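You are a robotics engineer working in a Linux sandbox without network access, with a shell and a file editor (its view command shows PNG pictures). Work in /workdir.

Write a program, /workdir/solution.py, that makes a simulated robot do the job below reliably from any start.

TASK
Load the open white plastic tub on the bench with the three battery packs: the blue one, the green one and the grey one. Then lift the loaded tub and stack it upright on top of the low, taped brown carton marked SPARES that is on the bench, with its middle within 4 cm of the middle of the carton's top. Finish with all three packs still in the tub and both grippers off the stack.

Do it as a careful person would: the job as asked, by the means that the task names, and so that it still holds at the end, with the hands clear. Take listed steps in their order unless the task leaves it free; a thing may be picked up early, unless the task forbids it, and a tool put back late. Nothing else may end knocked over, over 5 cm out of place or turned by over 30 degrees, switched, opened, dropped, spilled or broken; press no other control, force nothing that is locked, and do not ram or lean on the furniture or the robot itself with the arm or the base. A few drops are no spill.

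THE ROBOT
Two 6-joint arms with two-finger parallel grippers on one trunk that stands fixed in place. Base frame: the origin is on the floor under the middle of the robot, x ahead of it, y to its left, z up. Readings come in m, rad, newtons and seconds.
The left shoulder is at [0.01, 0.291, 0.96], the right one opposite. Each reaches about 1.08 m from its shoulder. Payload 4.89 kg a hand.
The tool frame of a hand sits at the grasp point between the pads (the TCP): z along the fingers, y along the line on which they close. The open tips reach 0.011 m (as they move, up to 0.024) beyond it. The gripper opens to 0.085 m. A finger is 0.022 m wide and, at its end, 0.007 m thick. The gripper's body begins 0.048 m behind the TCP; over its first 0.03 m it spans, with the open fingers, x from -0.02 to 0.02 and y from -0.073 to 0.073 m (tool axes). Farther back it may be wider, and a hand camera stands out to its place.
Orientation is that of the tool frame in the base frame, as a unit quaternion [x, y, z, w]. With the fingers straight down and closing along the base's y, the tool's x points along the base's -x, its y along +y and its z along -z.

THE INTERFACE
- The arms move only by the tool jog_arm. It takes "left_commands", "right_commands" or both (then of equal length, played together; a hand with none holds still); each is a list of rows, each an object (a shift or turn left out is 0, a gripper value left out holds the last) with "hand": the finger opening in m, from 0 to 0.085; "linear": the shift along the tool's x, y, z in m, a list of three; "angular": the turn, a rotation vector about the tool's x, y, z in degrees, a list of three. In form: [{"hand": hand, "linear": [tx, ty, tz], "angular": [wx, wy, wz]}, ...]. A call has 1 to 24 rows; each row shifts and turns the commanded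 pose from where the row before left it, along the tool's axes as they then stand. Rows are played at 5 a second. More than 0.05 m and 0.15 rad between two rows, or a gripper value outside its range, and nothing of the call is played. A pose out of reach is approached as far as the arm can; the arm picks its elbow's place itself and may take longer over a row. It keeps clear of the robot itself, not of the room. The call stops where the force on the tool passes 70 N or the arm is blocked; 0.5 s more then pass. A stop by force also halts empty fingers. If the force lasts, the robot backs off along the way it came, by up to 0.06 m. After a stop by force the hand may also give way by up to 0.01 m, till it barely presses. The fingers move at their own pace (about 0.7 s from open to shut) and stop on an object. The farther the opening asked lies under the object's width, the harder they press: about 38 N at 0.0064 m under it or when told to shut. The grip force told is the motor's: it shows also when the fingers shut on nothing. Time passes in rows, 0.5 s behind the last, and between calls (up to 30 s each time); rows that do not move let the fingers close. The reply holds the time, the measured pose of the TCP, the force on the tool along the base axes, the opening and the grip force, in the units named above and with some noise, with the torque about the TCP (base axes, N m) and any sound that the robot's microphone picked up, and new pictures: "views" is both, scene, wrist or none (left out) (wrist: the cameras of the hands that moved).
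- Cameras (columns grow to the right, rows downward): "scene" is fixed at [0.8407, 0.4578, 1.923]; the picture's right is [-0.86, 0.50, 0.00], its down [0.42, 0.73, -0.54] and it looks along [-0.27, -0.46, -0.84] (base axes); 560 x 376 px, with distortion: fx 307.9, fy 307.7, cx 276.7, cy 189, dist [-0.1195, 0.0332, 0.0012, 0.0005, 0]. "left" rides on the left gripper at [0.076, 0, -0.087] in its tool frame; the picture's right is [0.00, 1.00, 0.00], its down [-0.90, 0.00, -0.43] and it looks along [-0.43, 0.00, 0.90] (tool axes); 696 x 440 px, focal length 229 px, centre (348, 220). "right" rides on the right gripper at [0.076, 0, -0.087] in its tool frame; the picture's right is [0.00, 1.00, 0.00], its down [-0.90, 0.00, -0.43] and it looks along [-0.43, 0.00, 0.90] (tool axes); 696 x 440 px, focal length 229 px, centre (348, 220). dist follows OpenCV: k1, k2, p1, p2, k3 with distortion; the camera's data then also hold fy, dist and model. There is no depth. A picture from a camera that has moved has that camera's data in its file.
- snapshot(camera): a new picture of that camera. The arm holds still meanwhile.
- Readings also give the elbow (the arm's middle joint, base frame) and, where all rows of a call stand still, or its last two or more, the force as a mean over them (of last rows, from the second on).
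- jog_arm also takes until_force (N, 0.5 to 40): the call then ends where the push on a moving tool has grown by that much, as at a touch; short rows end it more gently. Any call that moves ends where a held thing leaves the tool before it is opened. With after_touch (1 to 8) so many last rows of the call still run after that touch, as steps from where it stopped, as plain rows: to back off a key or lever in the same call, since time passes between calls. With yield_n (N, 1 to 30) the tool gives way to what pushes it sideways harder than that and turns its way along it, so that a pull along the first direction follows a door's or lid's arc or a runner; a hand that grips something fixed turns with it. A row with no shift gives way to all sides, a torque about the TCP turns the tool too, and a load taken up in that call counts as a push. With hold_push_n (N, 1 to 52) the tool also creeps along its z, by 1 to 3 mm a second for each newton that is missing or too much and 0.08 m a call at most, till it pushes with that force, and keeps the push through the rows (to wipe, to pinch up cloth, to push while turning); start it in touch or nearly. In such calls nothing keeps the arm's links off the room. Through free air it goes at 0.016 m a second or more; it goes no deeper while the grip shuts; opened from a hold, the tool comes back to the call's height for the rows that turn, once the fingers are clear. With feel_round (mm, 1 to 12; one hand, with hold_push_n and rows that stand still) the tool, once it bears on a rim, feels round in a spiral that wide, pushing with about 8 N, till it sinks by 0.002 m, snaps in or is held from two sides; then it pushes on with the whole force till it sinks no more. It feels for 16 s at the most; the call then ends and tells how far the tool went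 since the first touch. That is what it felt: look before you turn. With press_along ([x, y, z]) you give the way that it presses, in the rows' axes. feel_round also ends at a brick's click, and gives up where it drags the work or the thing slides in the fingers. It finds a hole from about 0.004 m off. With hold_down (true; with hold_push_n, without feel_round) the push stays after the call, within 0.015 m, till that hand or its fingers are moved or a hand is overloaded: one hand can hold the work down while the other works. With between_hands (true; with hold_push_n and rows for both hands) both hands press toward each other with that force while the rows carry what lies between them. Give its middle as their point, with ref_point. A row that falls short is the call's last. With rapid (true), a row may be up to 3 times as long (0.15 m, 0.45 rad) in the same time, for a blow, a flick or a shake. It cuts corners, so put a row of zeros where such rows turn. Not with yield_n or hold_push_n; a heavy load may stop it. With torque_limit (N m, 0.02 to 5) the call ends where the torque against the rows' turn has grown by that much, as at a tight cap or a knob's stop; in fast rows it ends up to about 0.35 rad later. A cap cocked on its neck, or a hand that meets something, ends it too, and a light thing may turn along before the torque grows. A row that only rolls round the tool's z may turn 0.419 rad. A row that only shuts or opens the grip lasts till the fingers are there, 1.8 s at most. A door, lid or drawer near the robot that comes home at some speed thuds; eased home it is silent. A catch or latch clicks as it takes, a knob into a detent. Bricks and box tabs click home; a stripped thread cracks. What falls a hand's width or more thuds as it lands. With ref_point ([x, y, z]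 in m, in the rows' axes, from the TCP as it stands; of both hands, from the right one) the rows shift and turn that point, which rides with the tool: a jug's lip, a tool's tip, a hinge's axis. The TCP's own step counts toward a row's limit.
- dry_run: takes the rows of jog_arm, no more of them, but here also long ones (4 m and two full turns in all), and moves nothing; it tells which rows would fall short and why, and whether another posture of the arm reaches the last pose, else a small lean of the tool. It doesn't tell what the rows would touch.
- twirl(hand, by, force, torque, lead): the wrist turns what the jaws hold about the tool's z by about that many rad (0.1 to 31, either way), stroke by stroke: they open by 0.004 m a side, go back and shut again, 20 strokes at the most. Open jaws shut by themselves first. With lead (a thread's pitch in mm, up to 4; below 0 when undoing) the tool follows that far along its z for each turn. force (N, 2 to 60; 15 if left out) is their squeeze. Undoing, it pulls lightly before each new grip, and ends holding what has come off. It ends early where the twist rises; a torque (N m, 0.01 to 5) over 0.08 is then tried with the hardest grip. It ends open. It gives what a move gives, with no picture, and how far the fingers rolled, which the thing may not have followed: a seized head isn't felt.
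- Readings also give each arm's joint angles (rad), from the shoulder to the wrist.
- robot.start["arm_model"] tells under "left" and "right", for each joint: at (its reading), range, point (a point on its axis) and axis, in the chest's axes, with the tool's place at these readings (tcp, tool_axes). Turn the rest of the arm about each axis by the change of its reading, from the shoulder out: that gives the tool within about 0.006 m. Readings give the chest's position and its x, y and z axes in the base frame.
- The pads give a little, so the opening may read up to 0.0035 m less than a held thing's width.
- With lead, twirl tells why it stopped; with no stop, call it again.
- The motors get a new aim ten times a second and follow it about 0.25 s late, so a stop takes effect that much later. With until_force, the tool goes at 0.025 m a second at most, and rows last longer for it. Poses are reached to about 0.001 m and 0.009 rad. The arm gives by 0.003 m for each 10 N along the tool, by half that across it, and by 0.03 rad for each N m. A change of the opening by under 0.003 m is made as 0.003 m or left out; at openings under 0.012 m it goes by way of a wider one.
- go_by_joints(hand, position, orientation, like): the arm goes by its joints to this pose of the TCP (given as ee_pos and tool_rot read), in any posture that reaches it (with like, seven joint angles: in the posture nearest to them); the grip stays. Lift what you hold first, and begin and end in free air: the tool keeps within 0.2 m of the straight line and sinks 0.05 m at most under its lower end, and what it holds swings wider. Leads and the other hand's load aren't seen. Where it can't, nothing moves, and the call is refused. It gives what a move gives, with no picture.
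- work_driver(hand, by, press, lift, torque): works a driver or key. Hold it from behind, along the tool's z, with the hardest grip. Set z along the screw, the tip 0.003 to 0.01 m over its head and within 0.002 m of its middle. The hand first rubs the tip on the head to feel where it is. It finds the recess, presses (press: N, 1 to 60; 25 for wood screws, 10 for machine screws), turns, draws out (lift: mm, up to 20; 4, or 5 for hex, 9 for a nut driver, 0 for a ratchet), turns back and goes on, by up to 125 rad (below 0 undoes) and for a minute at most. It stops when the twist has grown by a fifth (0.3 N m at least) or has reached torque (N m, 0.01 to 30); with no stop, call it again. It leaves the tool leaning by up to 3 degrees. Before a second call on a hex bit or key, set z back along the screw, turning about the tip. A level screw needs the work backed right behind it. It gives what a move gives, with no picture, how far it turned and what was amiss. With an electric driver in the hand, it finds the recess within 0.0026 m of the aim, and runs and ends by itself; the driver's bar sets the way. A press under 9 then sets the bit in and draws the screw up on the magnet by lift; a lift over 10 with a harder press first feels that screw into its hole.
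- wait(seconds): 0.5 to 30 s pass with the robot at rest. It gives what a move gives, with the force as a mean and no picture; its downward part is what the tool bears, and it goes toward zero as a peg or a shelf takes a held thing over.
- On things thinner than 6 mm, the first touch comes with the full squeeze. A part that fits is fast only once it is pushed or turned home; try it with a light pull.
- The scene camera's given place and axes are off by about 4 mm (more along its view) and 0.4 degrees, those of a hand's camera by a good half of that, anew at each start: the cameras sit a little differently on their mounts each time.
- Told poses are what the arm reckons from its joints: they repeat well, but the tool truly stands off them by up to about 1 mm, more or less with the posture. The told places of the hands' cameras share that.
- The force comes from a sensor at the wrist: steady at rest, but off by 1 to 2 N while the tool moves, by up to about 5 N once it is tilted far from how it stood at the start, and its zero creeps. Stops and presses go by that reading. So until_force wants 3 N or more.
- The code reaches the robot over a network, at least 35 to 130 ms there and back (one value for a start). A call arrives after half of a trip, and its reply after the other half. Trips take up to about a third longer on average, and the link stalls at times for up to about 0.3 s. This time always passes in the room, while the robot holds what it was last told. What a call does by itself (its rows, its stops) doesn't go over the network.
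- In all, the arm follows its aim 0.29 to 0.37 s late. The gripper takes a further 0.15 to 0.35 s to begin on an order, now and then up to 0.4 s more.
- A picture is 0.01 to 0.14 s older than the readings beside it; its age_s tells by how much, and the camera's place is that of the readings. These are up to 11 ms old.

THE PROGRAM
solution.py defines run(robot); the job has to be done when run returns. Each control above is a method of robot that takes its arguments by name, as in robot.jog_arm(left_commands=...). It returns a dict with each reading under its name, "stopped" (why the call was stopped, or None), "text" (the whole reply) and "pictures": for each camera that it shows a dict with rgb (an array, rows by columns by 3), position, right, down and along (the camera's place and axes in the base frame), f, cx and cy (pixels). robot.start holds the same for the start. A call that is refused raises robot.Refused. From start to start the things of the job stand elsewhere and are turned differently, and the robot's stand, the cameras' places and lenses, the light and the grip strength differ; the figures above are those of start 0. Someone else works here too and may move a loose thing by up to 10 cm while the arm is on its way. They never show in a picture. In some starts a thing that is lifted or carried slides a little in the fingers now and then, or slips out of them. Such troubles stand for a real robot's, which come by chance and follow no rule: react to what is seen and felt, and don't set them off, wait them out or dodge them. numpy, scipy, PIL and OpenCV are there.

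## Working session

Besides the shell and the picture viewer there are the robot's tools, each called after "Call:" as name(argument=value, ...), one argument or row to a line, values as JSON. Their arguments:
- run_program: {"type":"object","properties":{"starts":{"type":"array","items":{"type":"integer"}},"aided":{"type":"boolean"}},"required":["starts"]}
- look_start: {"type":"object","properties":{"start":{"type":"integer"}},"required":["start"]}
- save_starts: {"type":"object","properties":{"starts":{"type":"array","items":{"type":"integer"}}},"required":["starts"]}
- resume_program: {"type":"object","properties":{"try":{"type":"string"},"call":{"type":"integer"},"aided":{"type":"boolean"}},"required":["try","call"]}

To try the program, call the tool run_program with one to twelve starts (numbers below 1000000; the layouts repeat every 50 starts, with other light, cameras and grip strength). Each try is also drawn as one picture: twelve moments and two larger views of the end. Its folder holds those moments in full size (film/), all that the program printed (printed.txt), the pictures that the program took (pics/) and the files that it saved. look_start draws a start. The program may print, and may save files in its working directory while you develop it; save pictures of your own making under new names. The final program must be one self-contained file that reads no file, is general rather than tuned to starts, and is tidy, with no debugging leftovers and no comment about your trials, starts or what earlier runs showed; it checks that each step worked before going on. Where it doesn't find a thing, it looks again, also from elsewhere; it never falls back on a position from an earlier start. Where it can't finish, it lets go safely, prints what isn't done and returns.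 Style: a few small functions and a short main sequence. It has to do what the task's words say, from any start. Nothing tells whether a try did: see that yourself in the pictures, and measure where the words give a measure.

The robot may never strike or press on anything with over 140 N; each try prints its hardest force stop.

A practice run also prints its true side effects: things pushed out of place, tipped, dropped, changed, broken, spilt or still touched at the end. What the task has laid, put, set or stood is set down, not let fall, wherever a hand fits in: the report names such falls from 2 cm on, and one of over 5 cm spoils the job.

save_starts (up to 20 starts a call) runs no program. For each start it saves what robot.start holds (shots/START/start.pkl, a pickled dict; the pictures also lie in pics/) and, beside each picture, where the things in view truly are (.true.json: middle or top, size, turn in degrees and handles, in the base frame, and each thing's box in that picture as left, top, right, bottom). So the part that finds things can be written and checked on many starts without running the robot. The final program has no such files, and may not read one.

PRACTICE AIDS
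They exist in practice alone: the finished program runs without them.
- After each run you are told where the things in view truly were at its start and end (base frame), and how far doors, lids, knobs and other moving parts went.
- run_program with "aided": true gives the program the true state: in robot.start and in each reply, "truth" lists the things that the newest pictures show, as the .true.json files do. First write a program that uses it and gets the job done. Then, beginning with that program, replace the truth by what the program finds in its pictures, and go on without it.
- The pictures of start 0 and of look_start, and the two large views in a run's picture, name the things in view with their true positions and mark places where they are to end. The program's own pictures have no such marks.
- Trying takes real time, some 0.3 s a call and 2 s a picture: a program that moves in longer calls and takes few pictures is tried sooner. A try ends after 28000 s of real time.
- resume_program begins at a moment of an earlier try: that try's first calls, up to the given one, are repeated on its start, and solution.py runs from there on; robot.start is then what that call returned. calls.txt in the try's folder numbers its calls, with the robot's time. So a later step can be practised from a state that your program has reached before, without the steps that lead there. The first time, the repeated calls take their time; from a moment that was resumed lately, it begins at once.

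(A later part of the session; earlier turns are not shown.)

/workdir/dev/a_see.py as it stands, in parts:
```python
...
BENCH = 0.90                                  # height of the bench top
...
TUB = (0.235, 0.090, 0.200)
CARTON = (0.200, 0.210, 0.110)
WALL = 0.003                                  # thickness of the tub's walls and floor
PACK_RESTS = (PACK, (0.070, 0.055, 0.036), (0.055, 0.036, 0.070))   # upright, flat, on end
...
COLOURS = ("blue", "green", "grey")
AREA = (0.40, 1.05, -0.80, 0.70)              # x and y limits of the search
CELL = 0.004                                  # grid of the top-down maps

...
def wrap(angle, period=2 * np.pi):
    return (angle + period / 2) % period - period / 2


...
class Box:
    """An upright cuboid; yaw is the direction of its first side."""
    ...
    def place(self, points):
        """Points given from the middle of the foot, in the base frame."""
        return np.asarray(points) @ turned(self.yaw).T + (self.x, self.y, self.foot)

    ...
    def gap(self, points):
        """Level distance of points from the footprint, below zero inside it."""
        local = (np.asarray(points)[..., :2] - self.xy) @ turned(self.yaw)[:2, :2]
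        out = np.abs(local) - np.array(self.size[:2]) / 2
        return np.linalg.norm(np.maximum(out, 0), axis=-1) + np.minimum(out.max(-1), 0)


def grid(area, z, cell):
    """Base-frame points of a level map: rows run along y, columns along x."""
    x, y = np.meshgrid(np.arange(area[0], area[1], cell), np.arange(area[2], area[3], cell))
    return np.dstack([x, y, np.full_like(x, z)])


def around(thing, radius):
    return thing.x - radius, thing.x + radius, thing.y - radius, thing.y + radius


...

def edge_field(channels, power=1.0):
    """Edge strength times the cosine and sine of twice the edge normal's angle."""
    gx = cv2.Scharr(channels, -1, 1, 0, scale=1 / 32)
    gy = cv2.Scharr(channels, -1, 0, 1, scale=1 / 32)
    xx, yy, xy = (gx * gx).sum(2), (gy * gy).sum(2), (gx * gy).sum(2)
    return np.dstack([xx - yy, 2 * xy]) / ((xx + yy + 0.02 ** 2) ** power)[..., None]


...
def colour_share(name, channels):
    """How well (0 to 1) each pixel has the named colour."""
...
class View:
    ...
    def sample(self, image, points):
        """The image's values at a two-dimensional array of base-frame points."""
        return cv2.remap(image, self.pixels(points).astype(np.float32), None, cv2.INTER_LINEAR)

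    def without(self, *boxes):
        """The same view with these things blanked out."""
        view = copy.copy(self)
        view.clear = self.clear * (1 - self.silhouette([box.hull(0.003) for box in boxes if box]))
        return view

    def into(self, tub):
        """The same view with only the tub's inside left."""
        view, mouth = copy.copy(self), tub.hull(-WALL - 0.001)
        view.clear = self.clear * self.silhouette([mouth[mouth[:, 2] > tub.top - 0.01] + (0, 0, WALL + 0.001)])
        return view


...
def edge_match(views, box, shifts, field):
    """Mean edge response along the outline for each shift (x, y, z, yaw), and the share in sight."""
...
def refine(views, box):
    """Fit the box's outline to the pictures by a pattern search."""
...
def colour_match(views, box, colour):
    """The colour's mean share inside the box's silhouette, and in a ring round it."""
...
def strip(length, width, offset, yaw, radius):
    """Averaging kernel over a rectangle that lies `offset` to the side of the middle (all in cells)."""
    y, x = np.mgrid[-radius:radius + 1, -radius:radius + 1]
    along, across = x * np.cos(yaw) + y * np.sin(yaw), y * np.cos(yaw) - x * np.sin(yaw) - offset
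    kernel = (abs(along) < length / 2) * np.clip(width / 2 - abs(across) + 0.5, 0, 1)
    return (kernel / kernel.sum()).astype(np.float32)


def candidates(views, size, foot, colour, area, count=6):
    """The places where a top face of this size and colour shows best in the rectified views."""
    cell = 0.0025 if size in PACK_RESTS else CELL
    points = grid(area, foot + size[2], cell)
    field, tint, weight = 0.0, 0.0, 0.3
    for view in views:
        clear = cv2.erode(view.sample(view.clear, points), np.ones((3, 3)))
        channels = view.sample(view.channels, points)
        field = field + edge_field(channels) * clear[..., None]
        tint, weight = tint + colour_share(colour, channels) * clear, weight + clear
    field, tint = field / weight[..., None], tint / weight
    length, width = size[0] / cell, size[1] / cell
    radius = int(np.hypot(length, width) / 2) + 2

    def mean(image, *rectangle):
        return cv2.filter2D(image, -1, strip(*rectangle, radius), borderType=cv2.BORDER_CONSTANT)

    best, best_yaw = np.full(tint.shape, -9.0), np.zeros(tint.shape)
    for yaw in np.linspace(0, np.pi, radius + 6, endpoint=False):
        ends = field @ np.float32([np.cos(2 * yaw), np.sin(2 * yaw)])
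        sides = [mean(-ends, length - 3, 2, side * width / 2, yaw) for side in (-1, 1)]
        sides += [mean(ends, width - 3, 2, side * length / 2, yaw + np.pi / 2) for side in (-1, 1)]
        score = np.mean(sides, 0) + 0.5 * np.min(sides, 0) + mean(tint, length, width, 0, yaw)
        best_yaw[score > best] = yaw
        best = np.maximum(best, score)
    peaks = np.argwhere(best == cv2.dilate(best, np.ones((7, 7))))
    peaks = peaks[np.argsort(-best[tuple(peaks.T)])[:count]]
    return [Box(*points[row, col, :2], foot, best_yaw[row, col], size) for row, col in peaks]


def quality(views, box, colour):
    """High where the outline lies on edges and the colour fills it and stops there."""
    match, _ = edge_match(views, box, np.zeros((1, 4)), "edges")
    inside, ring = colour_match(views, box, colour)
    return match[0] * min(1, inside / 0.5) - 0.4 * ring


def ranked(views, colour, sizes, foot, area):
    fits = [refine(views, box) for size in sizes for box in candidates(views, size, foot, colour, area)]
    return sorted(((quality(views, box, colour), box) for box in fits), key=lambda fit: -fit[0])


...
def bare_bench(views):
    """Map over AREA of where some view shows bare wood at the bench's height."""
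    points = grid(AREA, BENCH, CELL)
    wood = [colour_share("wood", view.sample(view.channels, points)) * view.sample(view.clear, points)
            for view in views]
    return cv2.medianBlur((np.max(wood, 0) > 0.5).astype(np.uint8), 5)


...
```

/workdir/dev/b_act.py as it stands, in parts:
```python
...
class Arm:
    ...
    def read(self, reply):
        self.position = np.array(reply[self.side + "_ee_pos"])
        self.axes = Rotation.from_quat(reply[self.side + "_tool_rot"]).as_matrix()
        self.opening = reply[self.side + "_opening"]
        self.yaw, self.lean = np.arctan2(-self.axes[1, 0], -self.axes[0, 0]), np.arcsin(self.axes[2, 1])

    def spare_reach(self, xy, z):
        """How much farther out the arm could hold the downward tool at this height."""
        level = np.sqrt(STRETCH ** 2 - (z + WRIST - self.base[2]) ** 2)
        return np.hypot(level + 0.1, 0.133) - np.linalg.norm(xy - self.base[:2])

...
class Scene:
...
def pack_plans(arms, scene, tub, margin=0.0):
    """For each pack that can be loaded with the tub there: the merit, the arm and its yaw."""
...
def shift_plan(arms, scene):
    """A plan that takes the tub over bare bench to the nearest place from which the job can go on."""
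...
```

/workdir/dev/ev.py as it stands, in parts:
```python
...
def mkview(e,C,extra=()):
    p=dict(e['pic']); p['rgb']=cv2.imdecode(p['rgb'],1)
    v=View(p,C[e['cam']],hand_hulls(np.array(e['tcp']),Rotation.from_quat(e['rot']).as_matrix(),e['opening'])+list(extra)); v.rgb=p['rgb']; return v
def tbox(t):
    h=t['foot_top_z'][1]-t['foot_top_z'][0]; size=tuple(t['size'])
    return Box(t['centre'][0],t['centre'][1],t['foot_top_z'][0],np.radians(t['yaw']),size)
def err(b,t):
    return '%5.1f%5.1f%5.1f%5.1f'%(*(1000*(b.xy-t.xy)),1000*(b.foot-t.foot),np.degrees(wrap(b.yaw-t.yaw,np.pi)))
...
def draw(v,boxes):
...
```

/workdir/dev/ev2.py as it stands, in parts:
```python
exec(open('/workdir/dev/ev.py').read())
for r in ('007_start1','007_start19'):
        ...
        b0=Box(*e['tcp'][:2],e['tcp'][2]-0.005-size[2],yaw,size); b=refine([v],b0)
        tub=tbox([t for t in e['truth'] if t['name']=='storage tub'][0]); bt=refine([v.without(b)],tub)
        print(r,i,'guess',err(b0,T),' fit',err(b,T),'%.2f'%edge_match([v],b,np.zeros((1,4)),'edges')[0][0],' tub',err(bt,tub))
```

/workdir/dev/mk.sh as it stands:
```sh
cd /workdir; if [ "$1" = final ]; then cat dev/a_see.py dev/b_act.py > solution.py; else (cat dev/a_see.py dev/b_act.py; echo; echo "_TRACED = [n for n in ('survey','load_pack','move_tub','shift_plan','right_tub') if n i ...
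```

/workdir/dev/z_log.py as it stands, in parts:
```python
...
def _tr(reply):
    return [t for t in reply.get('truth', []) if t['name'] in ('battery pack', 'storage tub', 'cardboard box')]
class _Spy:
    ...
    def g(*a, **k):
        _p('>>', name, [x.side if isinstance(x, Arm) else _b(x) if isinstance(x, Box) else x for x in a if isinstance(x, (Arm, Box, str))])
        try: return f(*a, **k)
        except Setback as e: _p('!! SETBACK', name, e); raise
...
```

View /tmp/m.png

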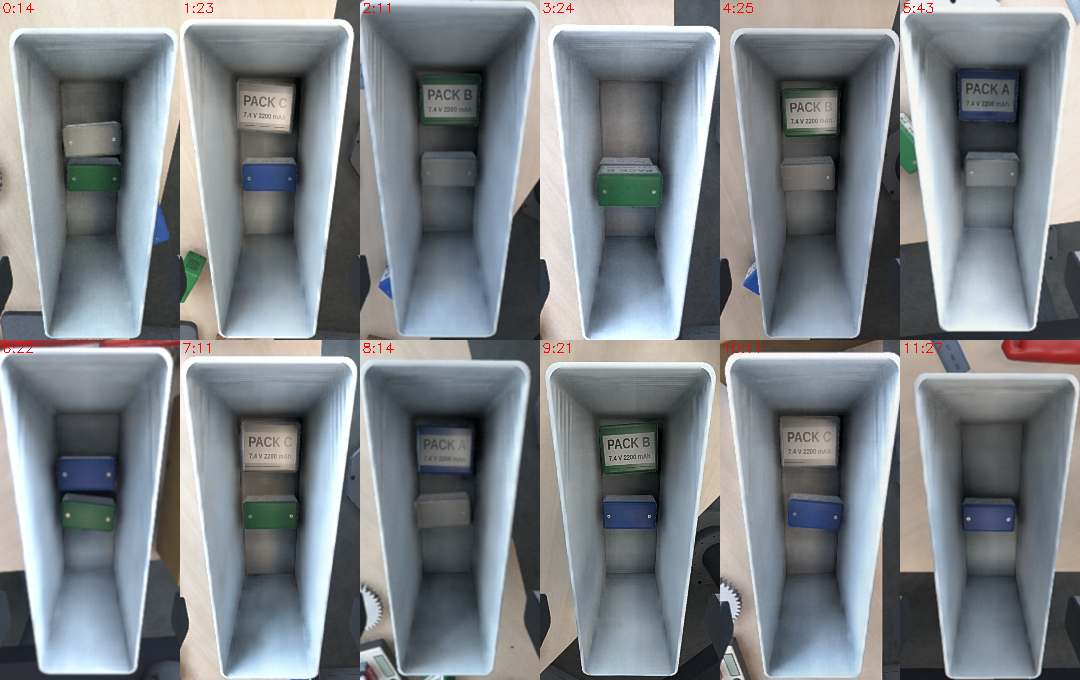

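```bash
cd /workdir && cat > dev/ev3.py <<'EOF'
exec(open('/workdir/dev/ev.py').read())
def truth(e):
    T=e['truth']; tub=[tbox(t) for t in T if t['name']=='storage tub']; return tub[0] if tub else None
ims=[]
for s,i in ((4,26),(4,27-0+9),(7,29),(1,30)):
    D=pickle.load(open(f'runs/008_start{s}/log.pkl','rb')); e=D['log'][i]; v=mkview(e,{e['cam']:e['cast']}); t=truth(e)
    if s==4:
        b=refine([v],t); print(s,i,err(b,t),quality([v],b,'white'),edge_match([v],b,np.zeros((1,4)),'edges'),colour_match([v],b,'white'))
        print([ (round(q,2),err(b,t)) for q,b in ranked([v],'white',[TUB],BENCH,around(t,0.24))])
    else:
        v=v.without(t); b=tbox([t for t in e['truth'] if t['name']=='cardboard box'][0])
    ims.append(cv2.resize(draw(v,[b]),None,fx=.5,fy=.5,interpolation=cv2.INTER_AREA))
cv2.imwrite('/tmp/m.png',np.vstack([np.hstack(ims[:2]),np.hstack(ims[2:])])[...,::-1])
EOF
python3 dev/ev3.py
```

```text
4 26   0.5 -4.2 -0.7  0.0 0.8691464743743742 (array([0.87508347]), np.float32(0.8229167)) (np.float64(0.7625207594700186), np.float64(0.014842490940750292))
[(np.float64(0.54), '-11.2 64.8 -5.2  0.3'), (np.float64(0.48), '-18.2 -5.0  3.4 -9.3'), (np.float64(0.39), ' -4.0 23.8 -3.4  0.3'), (np.float64(0.25), ' -8.2-80.0 -0.4-12.4'), (np.float64(0.23), ' 62.0 79.8 -4.5-82.8'), (np.float64(0.04), '-103.2-16.5 -1.1 86.3')]
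4 36   0.5 -4.2 -1.5  0.1 0.8984820555973779 (array([0.9049733]), np.float32(0.8317871)) (np.float64(0.7542568715733724), np.float64(0.0162281167485114))
[(np.float64(0.53), ' -8.0 58.8-13.1 -0.9'), (np.float64(0.49), '-18.0 -9.5 -3.0 -9.8'), (np.float64(0.41), ' -4.2 25.3 -3.7  0.6'), (np.float64(0.17), ' 61.5 72.3 -5.6-86.9'), (np.float64(0.16), '-15.2-79.0  1.1-15.2'), (np.float64(0.03), '-102.0-20.2 -0.4 86.5')]
```

View /tmp/m.png

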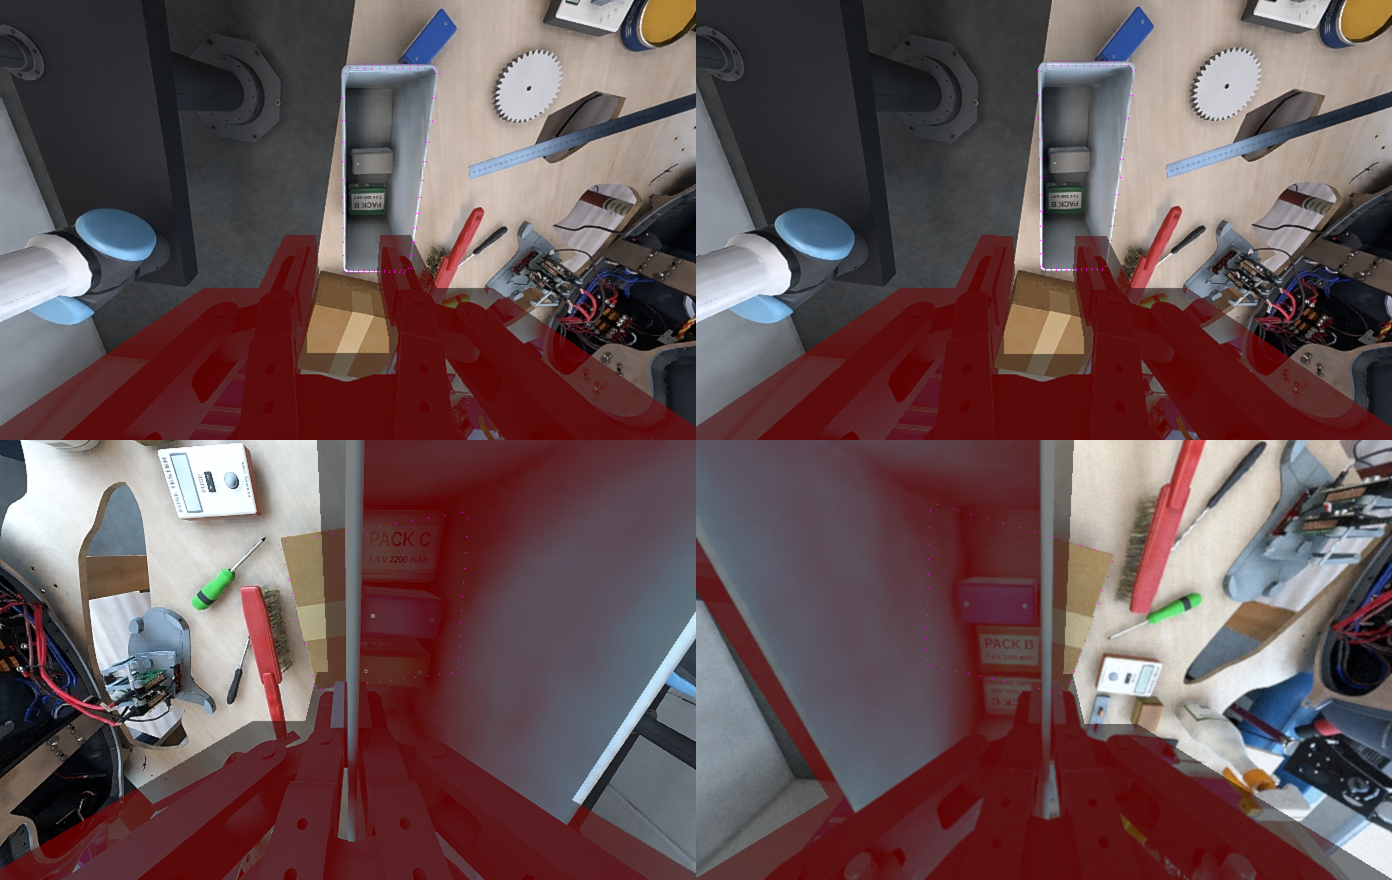

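```bash
cd /workdir && cat > dev/ev3.py <<'EOF'
exec(open('/workdir/dev/ev.py').read())
D=pickle.load(open(f'runs/008_start4/log.pkl','rb')); e=D['log'][26]; v=mkview(e,{e['cam']:e['cast']}); t=tbox([t for t in e['truth'] if t['name']=='storage tub'][0])
area=around(t,0.24)
for b in candidates([v],TUB,BENCH,'white',area): print(err(b,t))
pts=grid(area,1.1,CELL); ch=v.sample(v.channels,pts); cl=cv2.erode(v.sample(v.clear,pts),np.ones((3,3))); f=edge_field(ch)*cl[...,None]
rgb=v.sample(v.rgb,pts); g=lambda a:np.dstack([np.clip(a*255,0,255).astype(np.uint8)]*3)
y=t.yaw; ends=f@np.float32([np.cos(2*y),np.sin(2*y)])
im=np.hstack([rgb,g(ends*.5+.5),g(colour_share('white',ch)*cl)])
cv2.imwrite('/tmp/m.png',cv2.resize(im,None,fx=3,fy=3,interpolation=cv2.INTER_NEAREST)[...,::-1])
EOF
python3 dev/ev3.py
```

```text
-12.0 -8.0  0.0 -7.7
 -4.0 24.0  0.0  1.5
 -8.0 60.0  0.0 -3.1
 60.0 80.0  0.0-81.5
-12.0-80.0  0.0-12.3
-100.0-20.0  0.0 89.2
```

View /tmp/m.png

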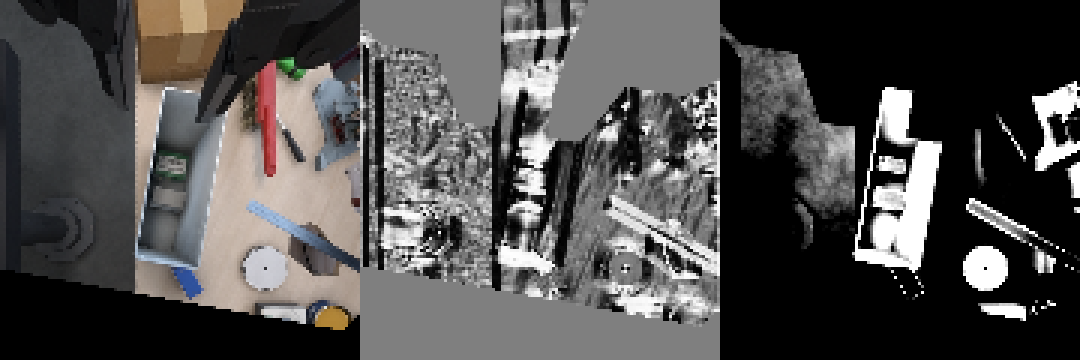

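```bash
cd /workdir && nproc && cat > dev/evall.py <<'EOF'
import os; os.environ['OMP_NUM_THREADS']='1'; os.environ['OPENBLAS_NUM_THREADS']='1'
exec(open('/workdir/dev/ev.py').read()); cv2.setNumThreads(1)
from multiprocessing import Pool
if os.environ.get('PATCH'): exec(open(os.environ['PATCH']).read())
def rbox(t):
    h=t['foot_top_z'][1]-t['foot_top_z'][0]
    size=min(PACK_RESTS,key=lambda s:abs(s[2]-h)) if t['name']=='battery pack' else TUB if t['name']=='storage tub' else CARTON
    return Box(t['centre'][0],t['centre'][1],t['foot_top_z'][0],np.radians(t['yaw']),size)
def things(es):
    out=[]
    for e in es:
        for t in e['truth']:
            b=rbox(t)
            if not any(o.size==b.size and np.linalg.norm(o.xy-b.xy)<0.01 and abs(o.foot-b.foot)<.01 for o in out): out.append(b)
    return out
def groups(D):
    G,cur=[],[]
    for i,e in enumerate(D['log']):
        if e['tag']=='look_round': cur.append((i,e))
        elif cur: G.append(cur); cur=[]
        if len(cur)>1 and cur[-1][1]['cam']=='left' and cur[-2][1]['cam']=='right': G.append(cur[:-1]); cur=cur[-1:]
    return G+([cur] if cur else [])
def judge(R,t):
    q,b=R[0]; ok=np.linalg.norm(b.xy-t.xy)<0.012 and (b.size==t.size)
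    o=max([s for s,x in R if np.linalg.norm(x.xy-t.xy)>0.03]+[-1]); return ok,q,o,np.linalg.norm(b.xy-t.xy)*1000,abs(np.degrees(wrap(b.yaw-t.yaw,np.pi/2 if t.size==CARTON else np.pi)))
def mv(e): return mkview(e,{e['cam']:e['cast']})
def survey_job(a):
    run,idx=a; D=pickle.load(open(run+'/log.pkl','rb')); es=[D['log'][i] for i in idx]; V=[mv(e) for e in es]; T=things(es); res=[]; tag=f'{run[-11:]}:{idx[0]}/{len(idx)}'
    tub=[t for t in T if t.size==TUB]; car=[t for t in T if t.size==CARTON]
    if not tub or not car: return []
    tub,car=tub[0],car[0]; up='^' if tub.foot>1 else ''
    res.append(('tub'+up,tag,*judge(ranked(V,'white',[TUB],round(tub.foot,2),AREA),tub))); V=[v.without(tub) for v in V]
    res.append(('carton'+up,tag,*judge(ranked(V,'brown',[CARTON],BENCH,AREA),car))); V=[v.without(car) for v in V]
    P=[t for t in T if t.size in PACK_RESTS and tub.gap(t.xy)>0 and abs(t.foot-BENCH)<.005]
    C={max(COLOURS,key=lambda c:colour_match(V,p,c)[0]):p for p in P}
    for c in COLOURS:
        R=ranked(V,c,PACK_RESTS,BENCH,AREA)
        if c in C: res.append((c,tag,*judge(R,C[c]))); V=[v.without(C[c]) for v in V]
        else: res.append(('no '+c,tag+' (%.2f %.2f)'%tuple(R[0][1].xy),True,1,R[0][0],0,0))
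    return res
def close_job(a):
    run,i=a; D=pickle.load(open(run+'/log.pkl','rb')); e=D['log'][i]; v=mv(e); T=things([e]); tag=f'{run[-11:]}:{i}'; tub=([t for t in T if t.size==TUB]+[None])[0]
    if e['tag'] in ('reach_pack','pick_pack'):
        P=[t for t in T if t.size in PACK_RESTS and np.linalg.norm(t.xy-e['tcp'][:2])<0.04]
        if not P: return []
        v=v.without(tub); c=max(COLOURS,key=lambda c:colour_match([v],P[0],c)[0])
        return [('close '+c+(' hi' if e['tcp'][2]>1.1 else ' lo'),tag,*judge(ranked([v],c,[P[0].size],BENCH,around(P[0],.155)),P[0]))]
    if e['tag']=='load_pack':
        P=[t for t in T if t.size in PACK_RESTS and t.foot>1.05]
        return [('tub held',tag,*judge(ranked([v.without(*P)],'white',[TUB],BENCH,around(tub,.24)),tub))]
    if e['tag']=='move_tub' and e['opening']>0.02 and tub and tub.foot<1:
        return [('tub wall'+(' hi' if e['tcp'][2]>1.2 else ' lo'),tag,*judge(ranked([v],'white',[TUB],BENCH,around(tub,.24)),tub))]
    return []
def summary(res,show=4):
    for k in sorted({r[0] for r in res}):
        R=[r for r in res if r[0]==k]; good=[r for r in R if r[2]]; bad=[r for r in R if not r[2]]; q=np.array([r[3] for r in good] or [0]); o=np.array([r[4] for r in R])
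        print('%-15s n%3d bad%2d q min %.2f p10 %.2f med %.2f | other max %.2f p90 %.2f | err max %.1f mm %.1f deg'%(k,len(R),len(bad),q.min(),np.percentile(q,10),np.median(q),o.max(),np.percentile(o,90),max([r[5] for r in good] or [0]),max([r[6] for r in good] or [0])),
              *[r[1].strip('/') for r in (bad[:show] or ([max(R,key=lambda r:r[4])] if k.startswith('no') else [min(good,key=lambda r:r[3])]))])
if __name__=='__main__':
    mode=sys.argv[1]; runs=sorted(r for p in sys.argv[2:] for r in glob.glob(f'/workdir/runs/{p}_start*') if os.path.exists(r+'/log.pkl')); jobs=[]
    for r in runs:
        D=pickle.load(open(r,'rb')) if 0 else pickle.load(open(r+'/log.pkl','rb')); seen=set()
        if mode=='survey':
            for g in groups(D):
                key=(len(g),tuple(sorted((round(b.x/.02),round(b.y/.02)) for b in things([e for _,e in g]) if b.foot<.902 or b.size==TUB)))
                if key not in seen: seen.add(key); jobs.append((r,[i for i,_ in g]))
        else:
            for i,e in enumerate(D['log']):
                key=(e['tag'],tuple(np.round(np.array(e['tcp'])/.02)))
                if e['tag'] not in('look_round','look_into') and key not in seen: seen.add(key); jobs.append((r,i))
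    t0=time.time(); res=sum(Pool().map(survey_job if mode=='survey' else close_job,jobs,1),[]); summary(res); print(len(jobs),'jobs %.0f s'%(time.time()-t0)); pickle.dump(res,open('/tmp/res.pkl','wb'))
EOF
python3 dev/evall.py close 007 008; python3 dev/evall.py survey 008
```

```text
2
close blue hi   n 18 bad 0 q min 0.93 p10 0.95 med 0.96 | other max 0.30 p90 0.20 | err max 5.1 mm 1.2 deg 007_start1:5
close blue lo   n 15 bad 0 q min 0.94 p10 0.95 med 0.97 | other max 0.36 p90 0.32 | err max 5.5 mm 0.8 deg 008_start9:15
close green hi  n 14 bad 0 q min 0.89 p10 0.92 med 0.93 | other max 0.13 p90 0.10 | err max 4.3 mm 1.4 deg 007_start19:35
close green lo  n 14 bad 0 q min 0.88 p10 0.92 med 0.94 | other max 0.34 p90 0.24 | err max 4.9 mm 1.0 deg 007_start19:36
close grey hi   n 15 bad 0 q min 0.70 p10 0.77 med 0.80 | other max 0.42 p90 0.27 | err max 5.3 mm 1.5 deg 008_start3:17
close grey lo   n 14 bad 0 q min 0.72 p10 0.74 med 0.82 | other max 0.43 p90 0.40 | err max 5.3 mm 2.7 deg 008_start8:8
tub held        n 22 bad 0 q min 0.66 p10 0.72 med 0.82 | other max 0.64 p90 0.53 | err max 4.6 mm 0.7 deg 008_start5:27
tub wall hi     n 26 bad 1 q min 0.55 p10 0.74 med 0.84 | other max 0.54 p90 0.52 | err max 7.1 mm 0.7 deg 008_start4:26
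tub wall lo     n 29 bad18 q min 0.46 p10 0.53 med 0.69 | other max 0.75 p90 0.69 | err max 11.8 mm 0.7 deg 007_start1:14 007_start19:48 008_start0:5 008_start0:25
191 jobs 35 s
blue            n 23 bad 0 q min 0.66 p10 0.81 med 0.93 | other max 0.50 p90 0.45 | err max 6.7 mm 2.0 deg 008_start0:0/4
carton          n 38 bad 0 q min 0.54 p10 0.69 med 0.76 | other max 0.62 p90 0.44 | err max 5.4 mm 0.8 deg 008_start3:9/8
carton^         n  7 bad 2 q min 0.54 p10 0.57 med 0.65 | other max 0.39 p90 0.33 | err max 5.3 mm 0.8 deg 008_start10:29/4 008_start7:42/4
green           n 21 bad 0 q min 0.69 p10 0.83 med 0.89 | other max 0.53 p90 0.47 | err max 6.0 mm 1.5 deg 008_start7:0/4
grey            n 20 bad 0 q min 0.62 p10 0.66 med 0.77 | other max 0.47 p90 0.44 | err max 5.3 mm 1.5 deg 008_start2:0/4
no blue         n 22 bad 0 q min 1.00 p10 1.00 med 1.00 | other max 0.50 p90 0.42 | err max 0.0 mm 0.0 deg 008_start10:29/4 (0.52 0.67)
no green        n 24 bad 0 q min 1.00 p10 1.00 med 1.00 | other max 0.50 p90 0.43 | err max 0.0 mm 0.0 deg 008_start6:68/4 (0.94 0.17)
no grey         n 25 bad 0 q min 1.00 p10 1.00 med 1.00 | other max 0.70 p90 0.44 | err max 0.0 mm 0.0 deg 008_start0:45/4 (0.93 -0.49)
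tub             n 38 bad 0 q min 0.54 p10 0.58 med 0.66 | other max 0.29 p90 0.25 | err max 6.2 mm 1.1 deg 008_start10:17/8
tub^            n  7 bad 0 q min 0.55 p10 0.55 med 0.62 | other max 0.26 p90 0.21 | err max 4.4 mm 1.0 deg 008_start7:46/8
45 jobs 472 s
```

```bash
cd /workdir && cat > dev/evplan.py <<'EOF'
__name__='x'
exec(open('/workdir/dev/evall.py').read()); exec(open('/workdir/dev/b_act.py').read())
if os.environ.get('PATCH'): exec(open(os.environ['PATCH']).read())
class R0: start=pickle.load(open('/workdir/shots/0/start.pkl','rb'))
arms=[Arm(R0,'left'),Arm(R0,'right')]
def scene_of(run,k=0):
    D=pickle.load(open(f'/workdir/runs/{run}/log.pkl','rb')); g=groups(D)[k]; es=[e for _,e in g]; T=things(es)
    tub=[t for t in T if t.size==TUB][0]; car=[t for t in T if t.size==CARTON][0]; P=[t for t in T if t.size in PACK_RESTS and tub.gap(t.xy)>0]
    V=[mv(e).without(tub,car,*P) for e in es]
    return Scene(tub,car,{i:p for i,p in enumerate(P)},{},bare_bench(V)),V
def picture(sc,goal=None):
    im=np.dstack([sc.bare*120+40]*3).astype(np.uint8); im=cv2.resize(im,None,fx=2,fy=2,interpolation=cv2.INTER_NEAREST)
    for b,c in [(sc.tub,(255,255,255)),(sc.carton,(0,140,255)),(goal,(0,255,0))]+[(p,(255,80,0)) for p in sc.loose.values()]:
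        if b: cv2.polylines(im,[((b.place(np.array([[-1,-1,0],[1,-1,0],[1,1,0],[-1,1,0]])*b.size/2)[:,:2]-AREA[::2])/CELL*2).astype(np.int32)],True,c,1)
    for a in arms:
        for z,m,c in ((1.184,.03,(0,0,255)),(1.135,0,(255,0,255))): cv2.circle(im,tuple(((a.base[:2]-AREA[::2])/CELL*2).astype(int)),int((a.spare_reach(a.base[:2],z)-m)/CELL*2),c,1)
    return im[130:630,20:280]
if 'show' in sys.argv:
    ims=[]
    for a in sys.argv[2:]:
        r,k=a.split(':'); sc,V=scene_of(r,int(k))
        while True:
            pl=pack_plans(arms,sc,sc.tub)
            if not pl: break
            del sc.loose[list(pl)[0]]
        t0=time.time(); p=shift_plan(arms,sc) if sc.loose else None; print(a,len(sc.loose),p and (p[0].side,np.round(p[3].xy-sc.tub.xy,3),round(np.degrees(p[3].yaw-sc.tub.yaw))),'%.1f s'%(time.time()-t0)); ims.append(picture(sc,p and p[3]))
    cv2.imwrite('/tmp/m.png',np.hstack(ims))
EOF
python3 dev/evplan.py show 008_start0:0 008_start1:0 008_start5:0 008_start11:3 008_start8:0 008_start3:0
```

```text
008_start0:0 3 ('left', array([-0.045,  0.015]), -15) 0.8 s
008_start1:0 2 None 0.6 s
008_start5:0 3 None 0.8 s
008_start11:3 2 None 0.6 s
008_start8:0 3 ('right', array([-0.03,  0.12]), 60) 0.2 s
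008_start3:0 3 ('right', array([-0.045,  0.105]), 60) 0.2 s
```

View /tmp/m.png

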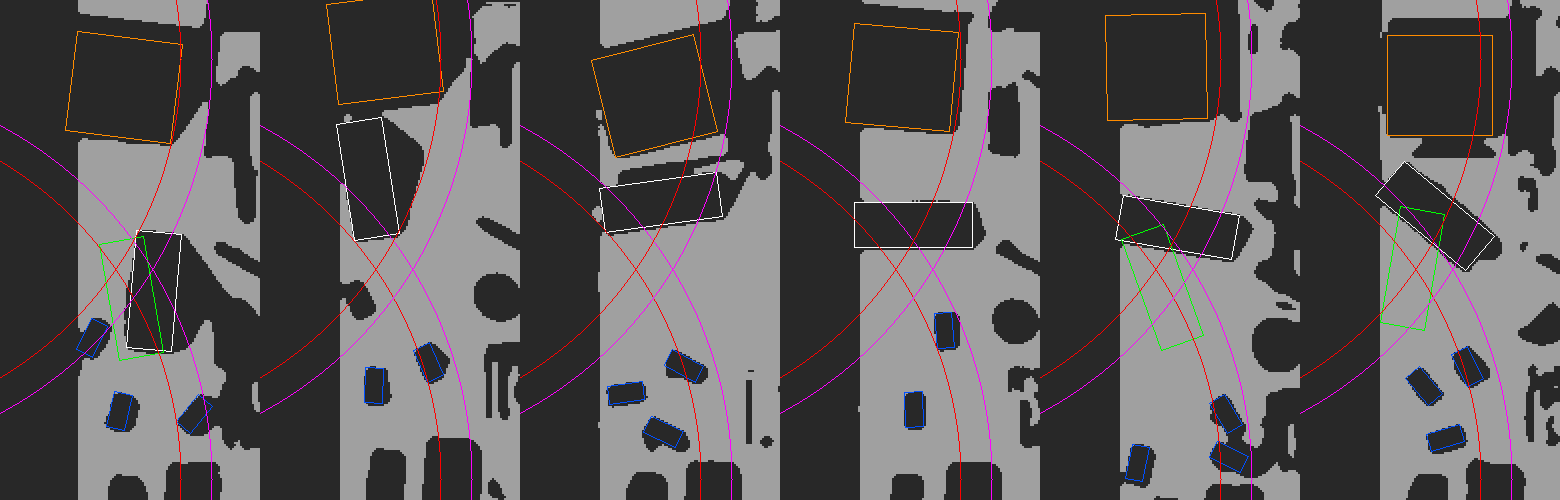

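```bash
cd /workdir && python3 - <<'EOF'
s=open('dev/a_see.py').read()
s=s.replace('''def edge_field(channels, power=1.0):
    """Edge strength times the cosine and sine of twice the edge normal's angle."""''','''def edge_field(channels, faint=0.02, power=1.0):
    """Edge strength times the cosine and sine of twice the edge normal's angle."""''').replace("(xx + yy + 0.02 ** 2)","(xx + yy + faint ** 2)").replace("field + edge_field(channels) *","field + edge_field(channels, faint=FAINT) *")
s=s.replace("CELL = 0.004 ","FAINT = 0.02\nCELL = 0.004 ")
open('dev/a_see.py','w').write(s)
EOF
for f in 0.05 0.08; do echo "FAINT=$f" > /tmp/p.py; PATCH=/tmp/p.py python3 dev/evall.py close 007 008 | cut -c1-150 | grep "grey\|tub"; done
cat > dev/ev4.py <<'EOF'
__name__='x'
exec(open('/workdir/dev/evall.py').read()); FAINT=0.05
for r in sorted(glob.glob('/workdir/runs/00[78]_start*')):
    D=pickle.load(open(r+'/log.pkl','rb')); seen=set()
    for i,e in enumerate(D['log']):
        if e['tag']!='look_into': continue
        T=things([e]); tub=[t for t in T if t.size==TUB][0]; P=[t for t in T if t.size in PACK_RESTS and tub.gap(t.xy)<0]
        key=(e['cam'],len(P),tub.foot>1)
        if key in seen: continue
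        seen.add(key); v=mv(e).into(tub); out=[]
        for c in ('blue','green'):
            m=(colour_share(c,v.channels)*v.clear>0.5).astype(np.uint8); m=cv2.morphologyEx(m,cv2.MORPH_OPEN,np.ones((2,2))); out.append(m.sum())
            if m.sum()>50:
                h=np.zeros_like(v.clear); cv2.fillConvexPoly(h,cv2.convexHull(cv2.findNonZero(m)),1.0); v.clear=v.clear*(1-cv2.dilate(h,np.ones((5,5))))
        q,b=ranked([v],'grey',PACK_RESTS,tub.foot+WALL,around(tub,.14))[0]
        print(r[-11:],i,'n',len(P),'blue %4d green %4d'%tuple(out),'grey %.2f'%q,'foot %.3f'%(b.foot-tub.foot),'HAS' if len(P)>sum(o>50 for o in out) else 'no ', 'd %.3f'%min([np.linalg.norm(p.xy-b.xy) for p in P]+[1]))
EOF
python3 dev/ev4.py > /tmp/o.txt; echo; grep HAS /tmp/o.txt | sort -k10,10n | head -12; echo; grep "no " /tmp/o.txt | sort -k10,10nr | head -6; echo blue $(awk '{print $6}' /tmp/o.txt | sort -n | uniq | head -14); echo green $(awk '{print $8}' /tmp/o.txt | sort -n | uniq | head -14); wc -l /tmp/o.txt
```

```text
close grey hi   n 15 bad 0 q min 0.70 p10 0.77 med 0.80 | other max 0.44 p90 0.36 | err max 5.3 mm 1.5 deg 008_start3:17
close grey lo   n 14 bad 0 q min 0.72 p10 0.74 med 0.82 | other max 0.47 p90 0.43 | err max 5.3 mm 2.7 deg 008_start8:8
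tub held        n 22 bad 0 q min 0.66 p10 0.72 med 0.82 | other max 0.62 p90 0.55 | err max 4.6 mm 0.7 deg 008_start5:27
tub wall hi     n 26 bad 0 q min 0.55 p10 0.74 med 0.85 | other max 0.54 p90 0.52 | err max 7.1 mm 0.7 deg 008_start5:44
tub wall lo     n 29 bad18 q min 0.41 p10 0.46 med 0.58 | other max 0.70 p90 0.65 | err max 10.0 mm 0.7 deg 007_start1:14 007_start19:48 008_start0:5 
close grey hi   n 15 bad 0 q min 0.70 p10 0.77 med 0.80 | other max 0.42 p90 0.32 | err max 5.3 mm 1.5 deg 008_start3:17
close grey lo   n 14 bad 0 q min 0.72 p10 0.74 med 0.82 | other max 0.43 p90 0.39 | err max 5.3 mm 2.7 deg 008_start8:8
tub held        n 22 bad 0 q min 0.66 p10 0.72 med 0.82 | other max 0.56 p90 0.42 | err max 4.6 mm 0.7 deg 008_start5:27
tub wall hi     n 26 bad 0 q min 0.55 p10 0.74 med 0.85 | other max 0.54 p90 0.52 | err max 7.1 mm 0.7 deg 008_start5:44
tub wall lo     n 29 bad18 q min 0.56 p10 0.57 med 0.68 | other max 0.69 p90 0.51 | err max 10.0 mm 0.7 deg 007_start1:14 007_start19:48 008_start0:5 

/008_start8 18 n 3 blue  184 green 2067 grey -0.01 foot 0.005 HAS d 0.065
/008_start7 11 n 2 blue    0 green 1393 grey 0.01 foot -0.004 HAS d 0.061
/008_start2 15 n 3 blue 2209 green  457 grey 0.02 foot 0.004 HAS d 0.129
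/008_start7 26 n 3 blue 1156 green 1256 grey 0.05 foot 0.003 HAS d 0.075
/008_start3 28 n 3 blue  103 green 2028 grey 0.09 foot 0.011 HAS d 0.071
/008_start2 23 n 3 blue 1359 green  476 grey 0.10 foot 0.009 HAS d 0.140
/008_start7 54 n 3 blue 1193 green 1301 grey 0.10 foot 0.003 HAS d 0.063
/008_start7 22 n 2 blue    0 green 1497 grey 0.17 foot 0.013 HAS d 0.006
/008_start0 49 n 3 blue 1714 green 1297 grey 0.28 foot 0.011 HAS d 0.070
008_start10 11 n 2 blue 1419 green    0 grey 0.29 foot 0.020 HAS d 0.059
/008_start7 38 n 3 blue 1418 green 1682 grey 0.33 foot -0.007 HAS d 0.006
/008_start0 14 n 2 blue    0 green 1359 grey 0.34 foot 0.003 HAS d 0.005

008_start11 27 n 1 blue 1175 green    0 grey 0.46 foot 0.020 no  d 0.068
/008_start0 10 n 1 blue    0 green 1376 grey 0.42 foot 0.009 no  d 0.073
/008_start1 7 n 1 blue 1252 green    0 grey 0.40 foot 0.006 no  d 0.048
008_start10 7 n 1 blue 1501 green    0 grey 0.40 foot 0.004 no  d 0.064
/007_start1 12 n 1 blue 1258 green    0 grey 0.39 foot 0.003 no  d 0.033
/008_start9 17 n 1 blue 1418 green    0 grey 0.34 foot 0.011 no  d 0.073
blue 0 33 49 103 184 225 249 554 556 741 1156 1175 1193 1205
green 0 143 277 413 440 457 476 543 548 577 597 609 632 809
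62 /tmp/o.txt
```

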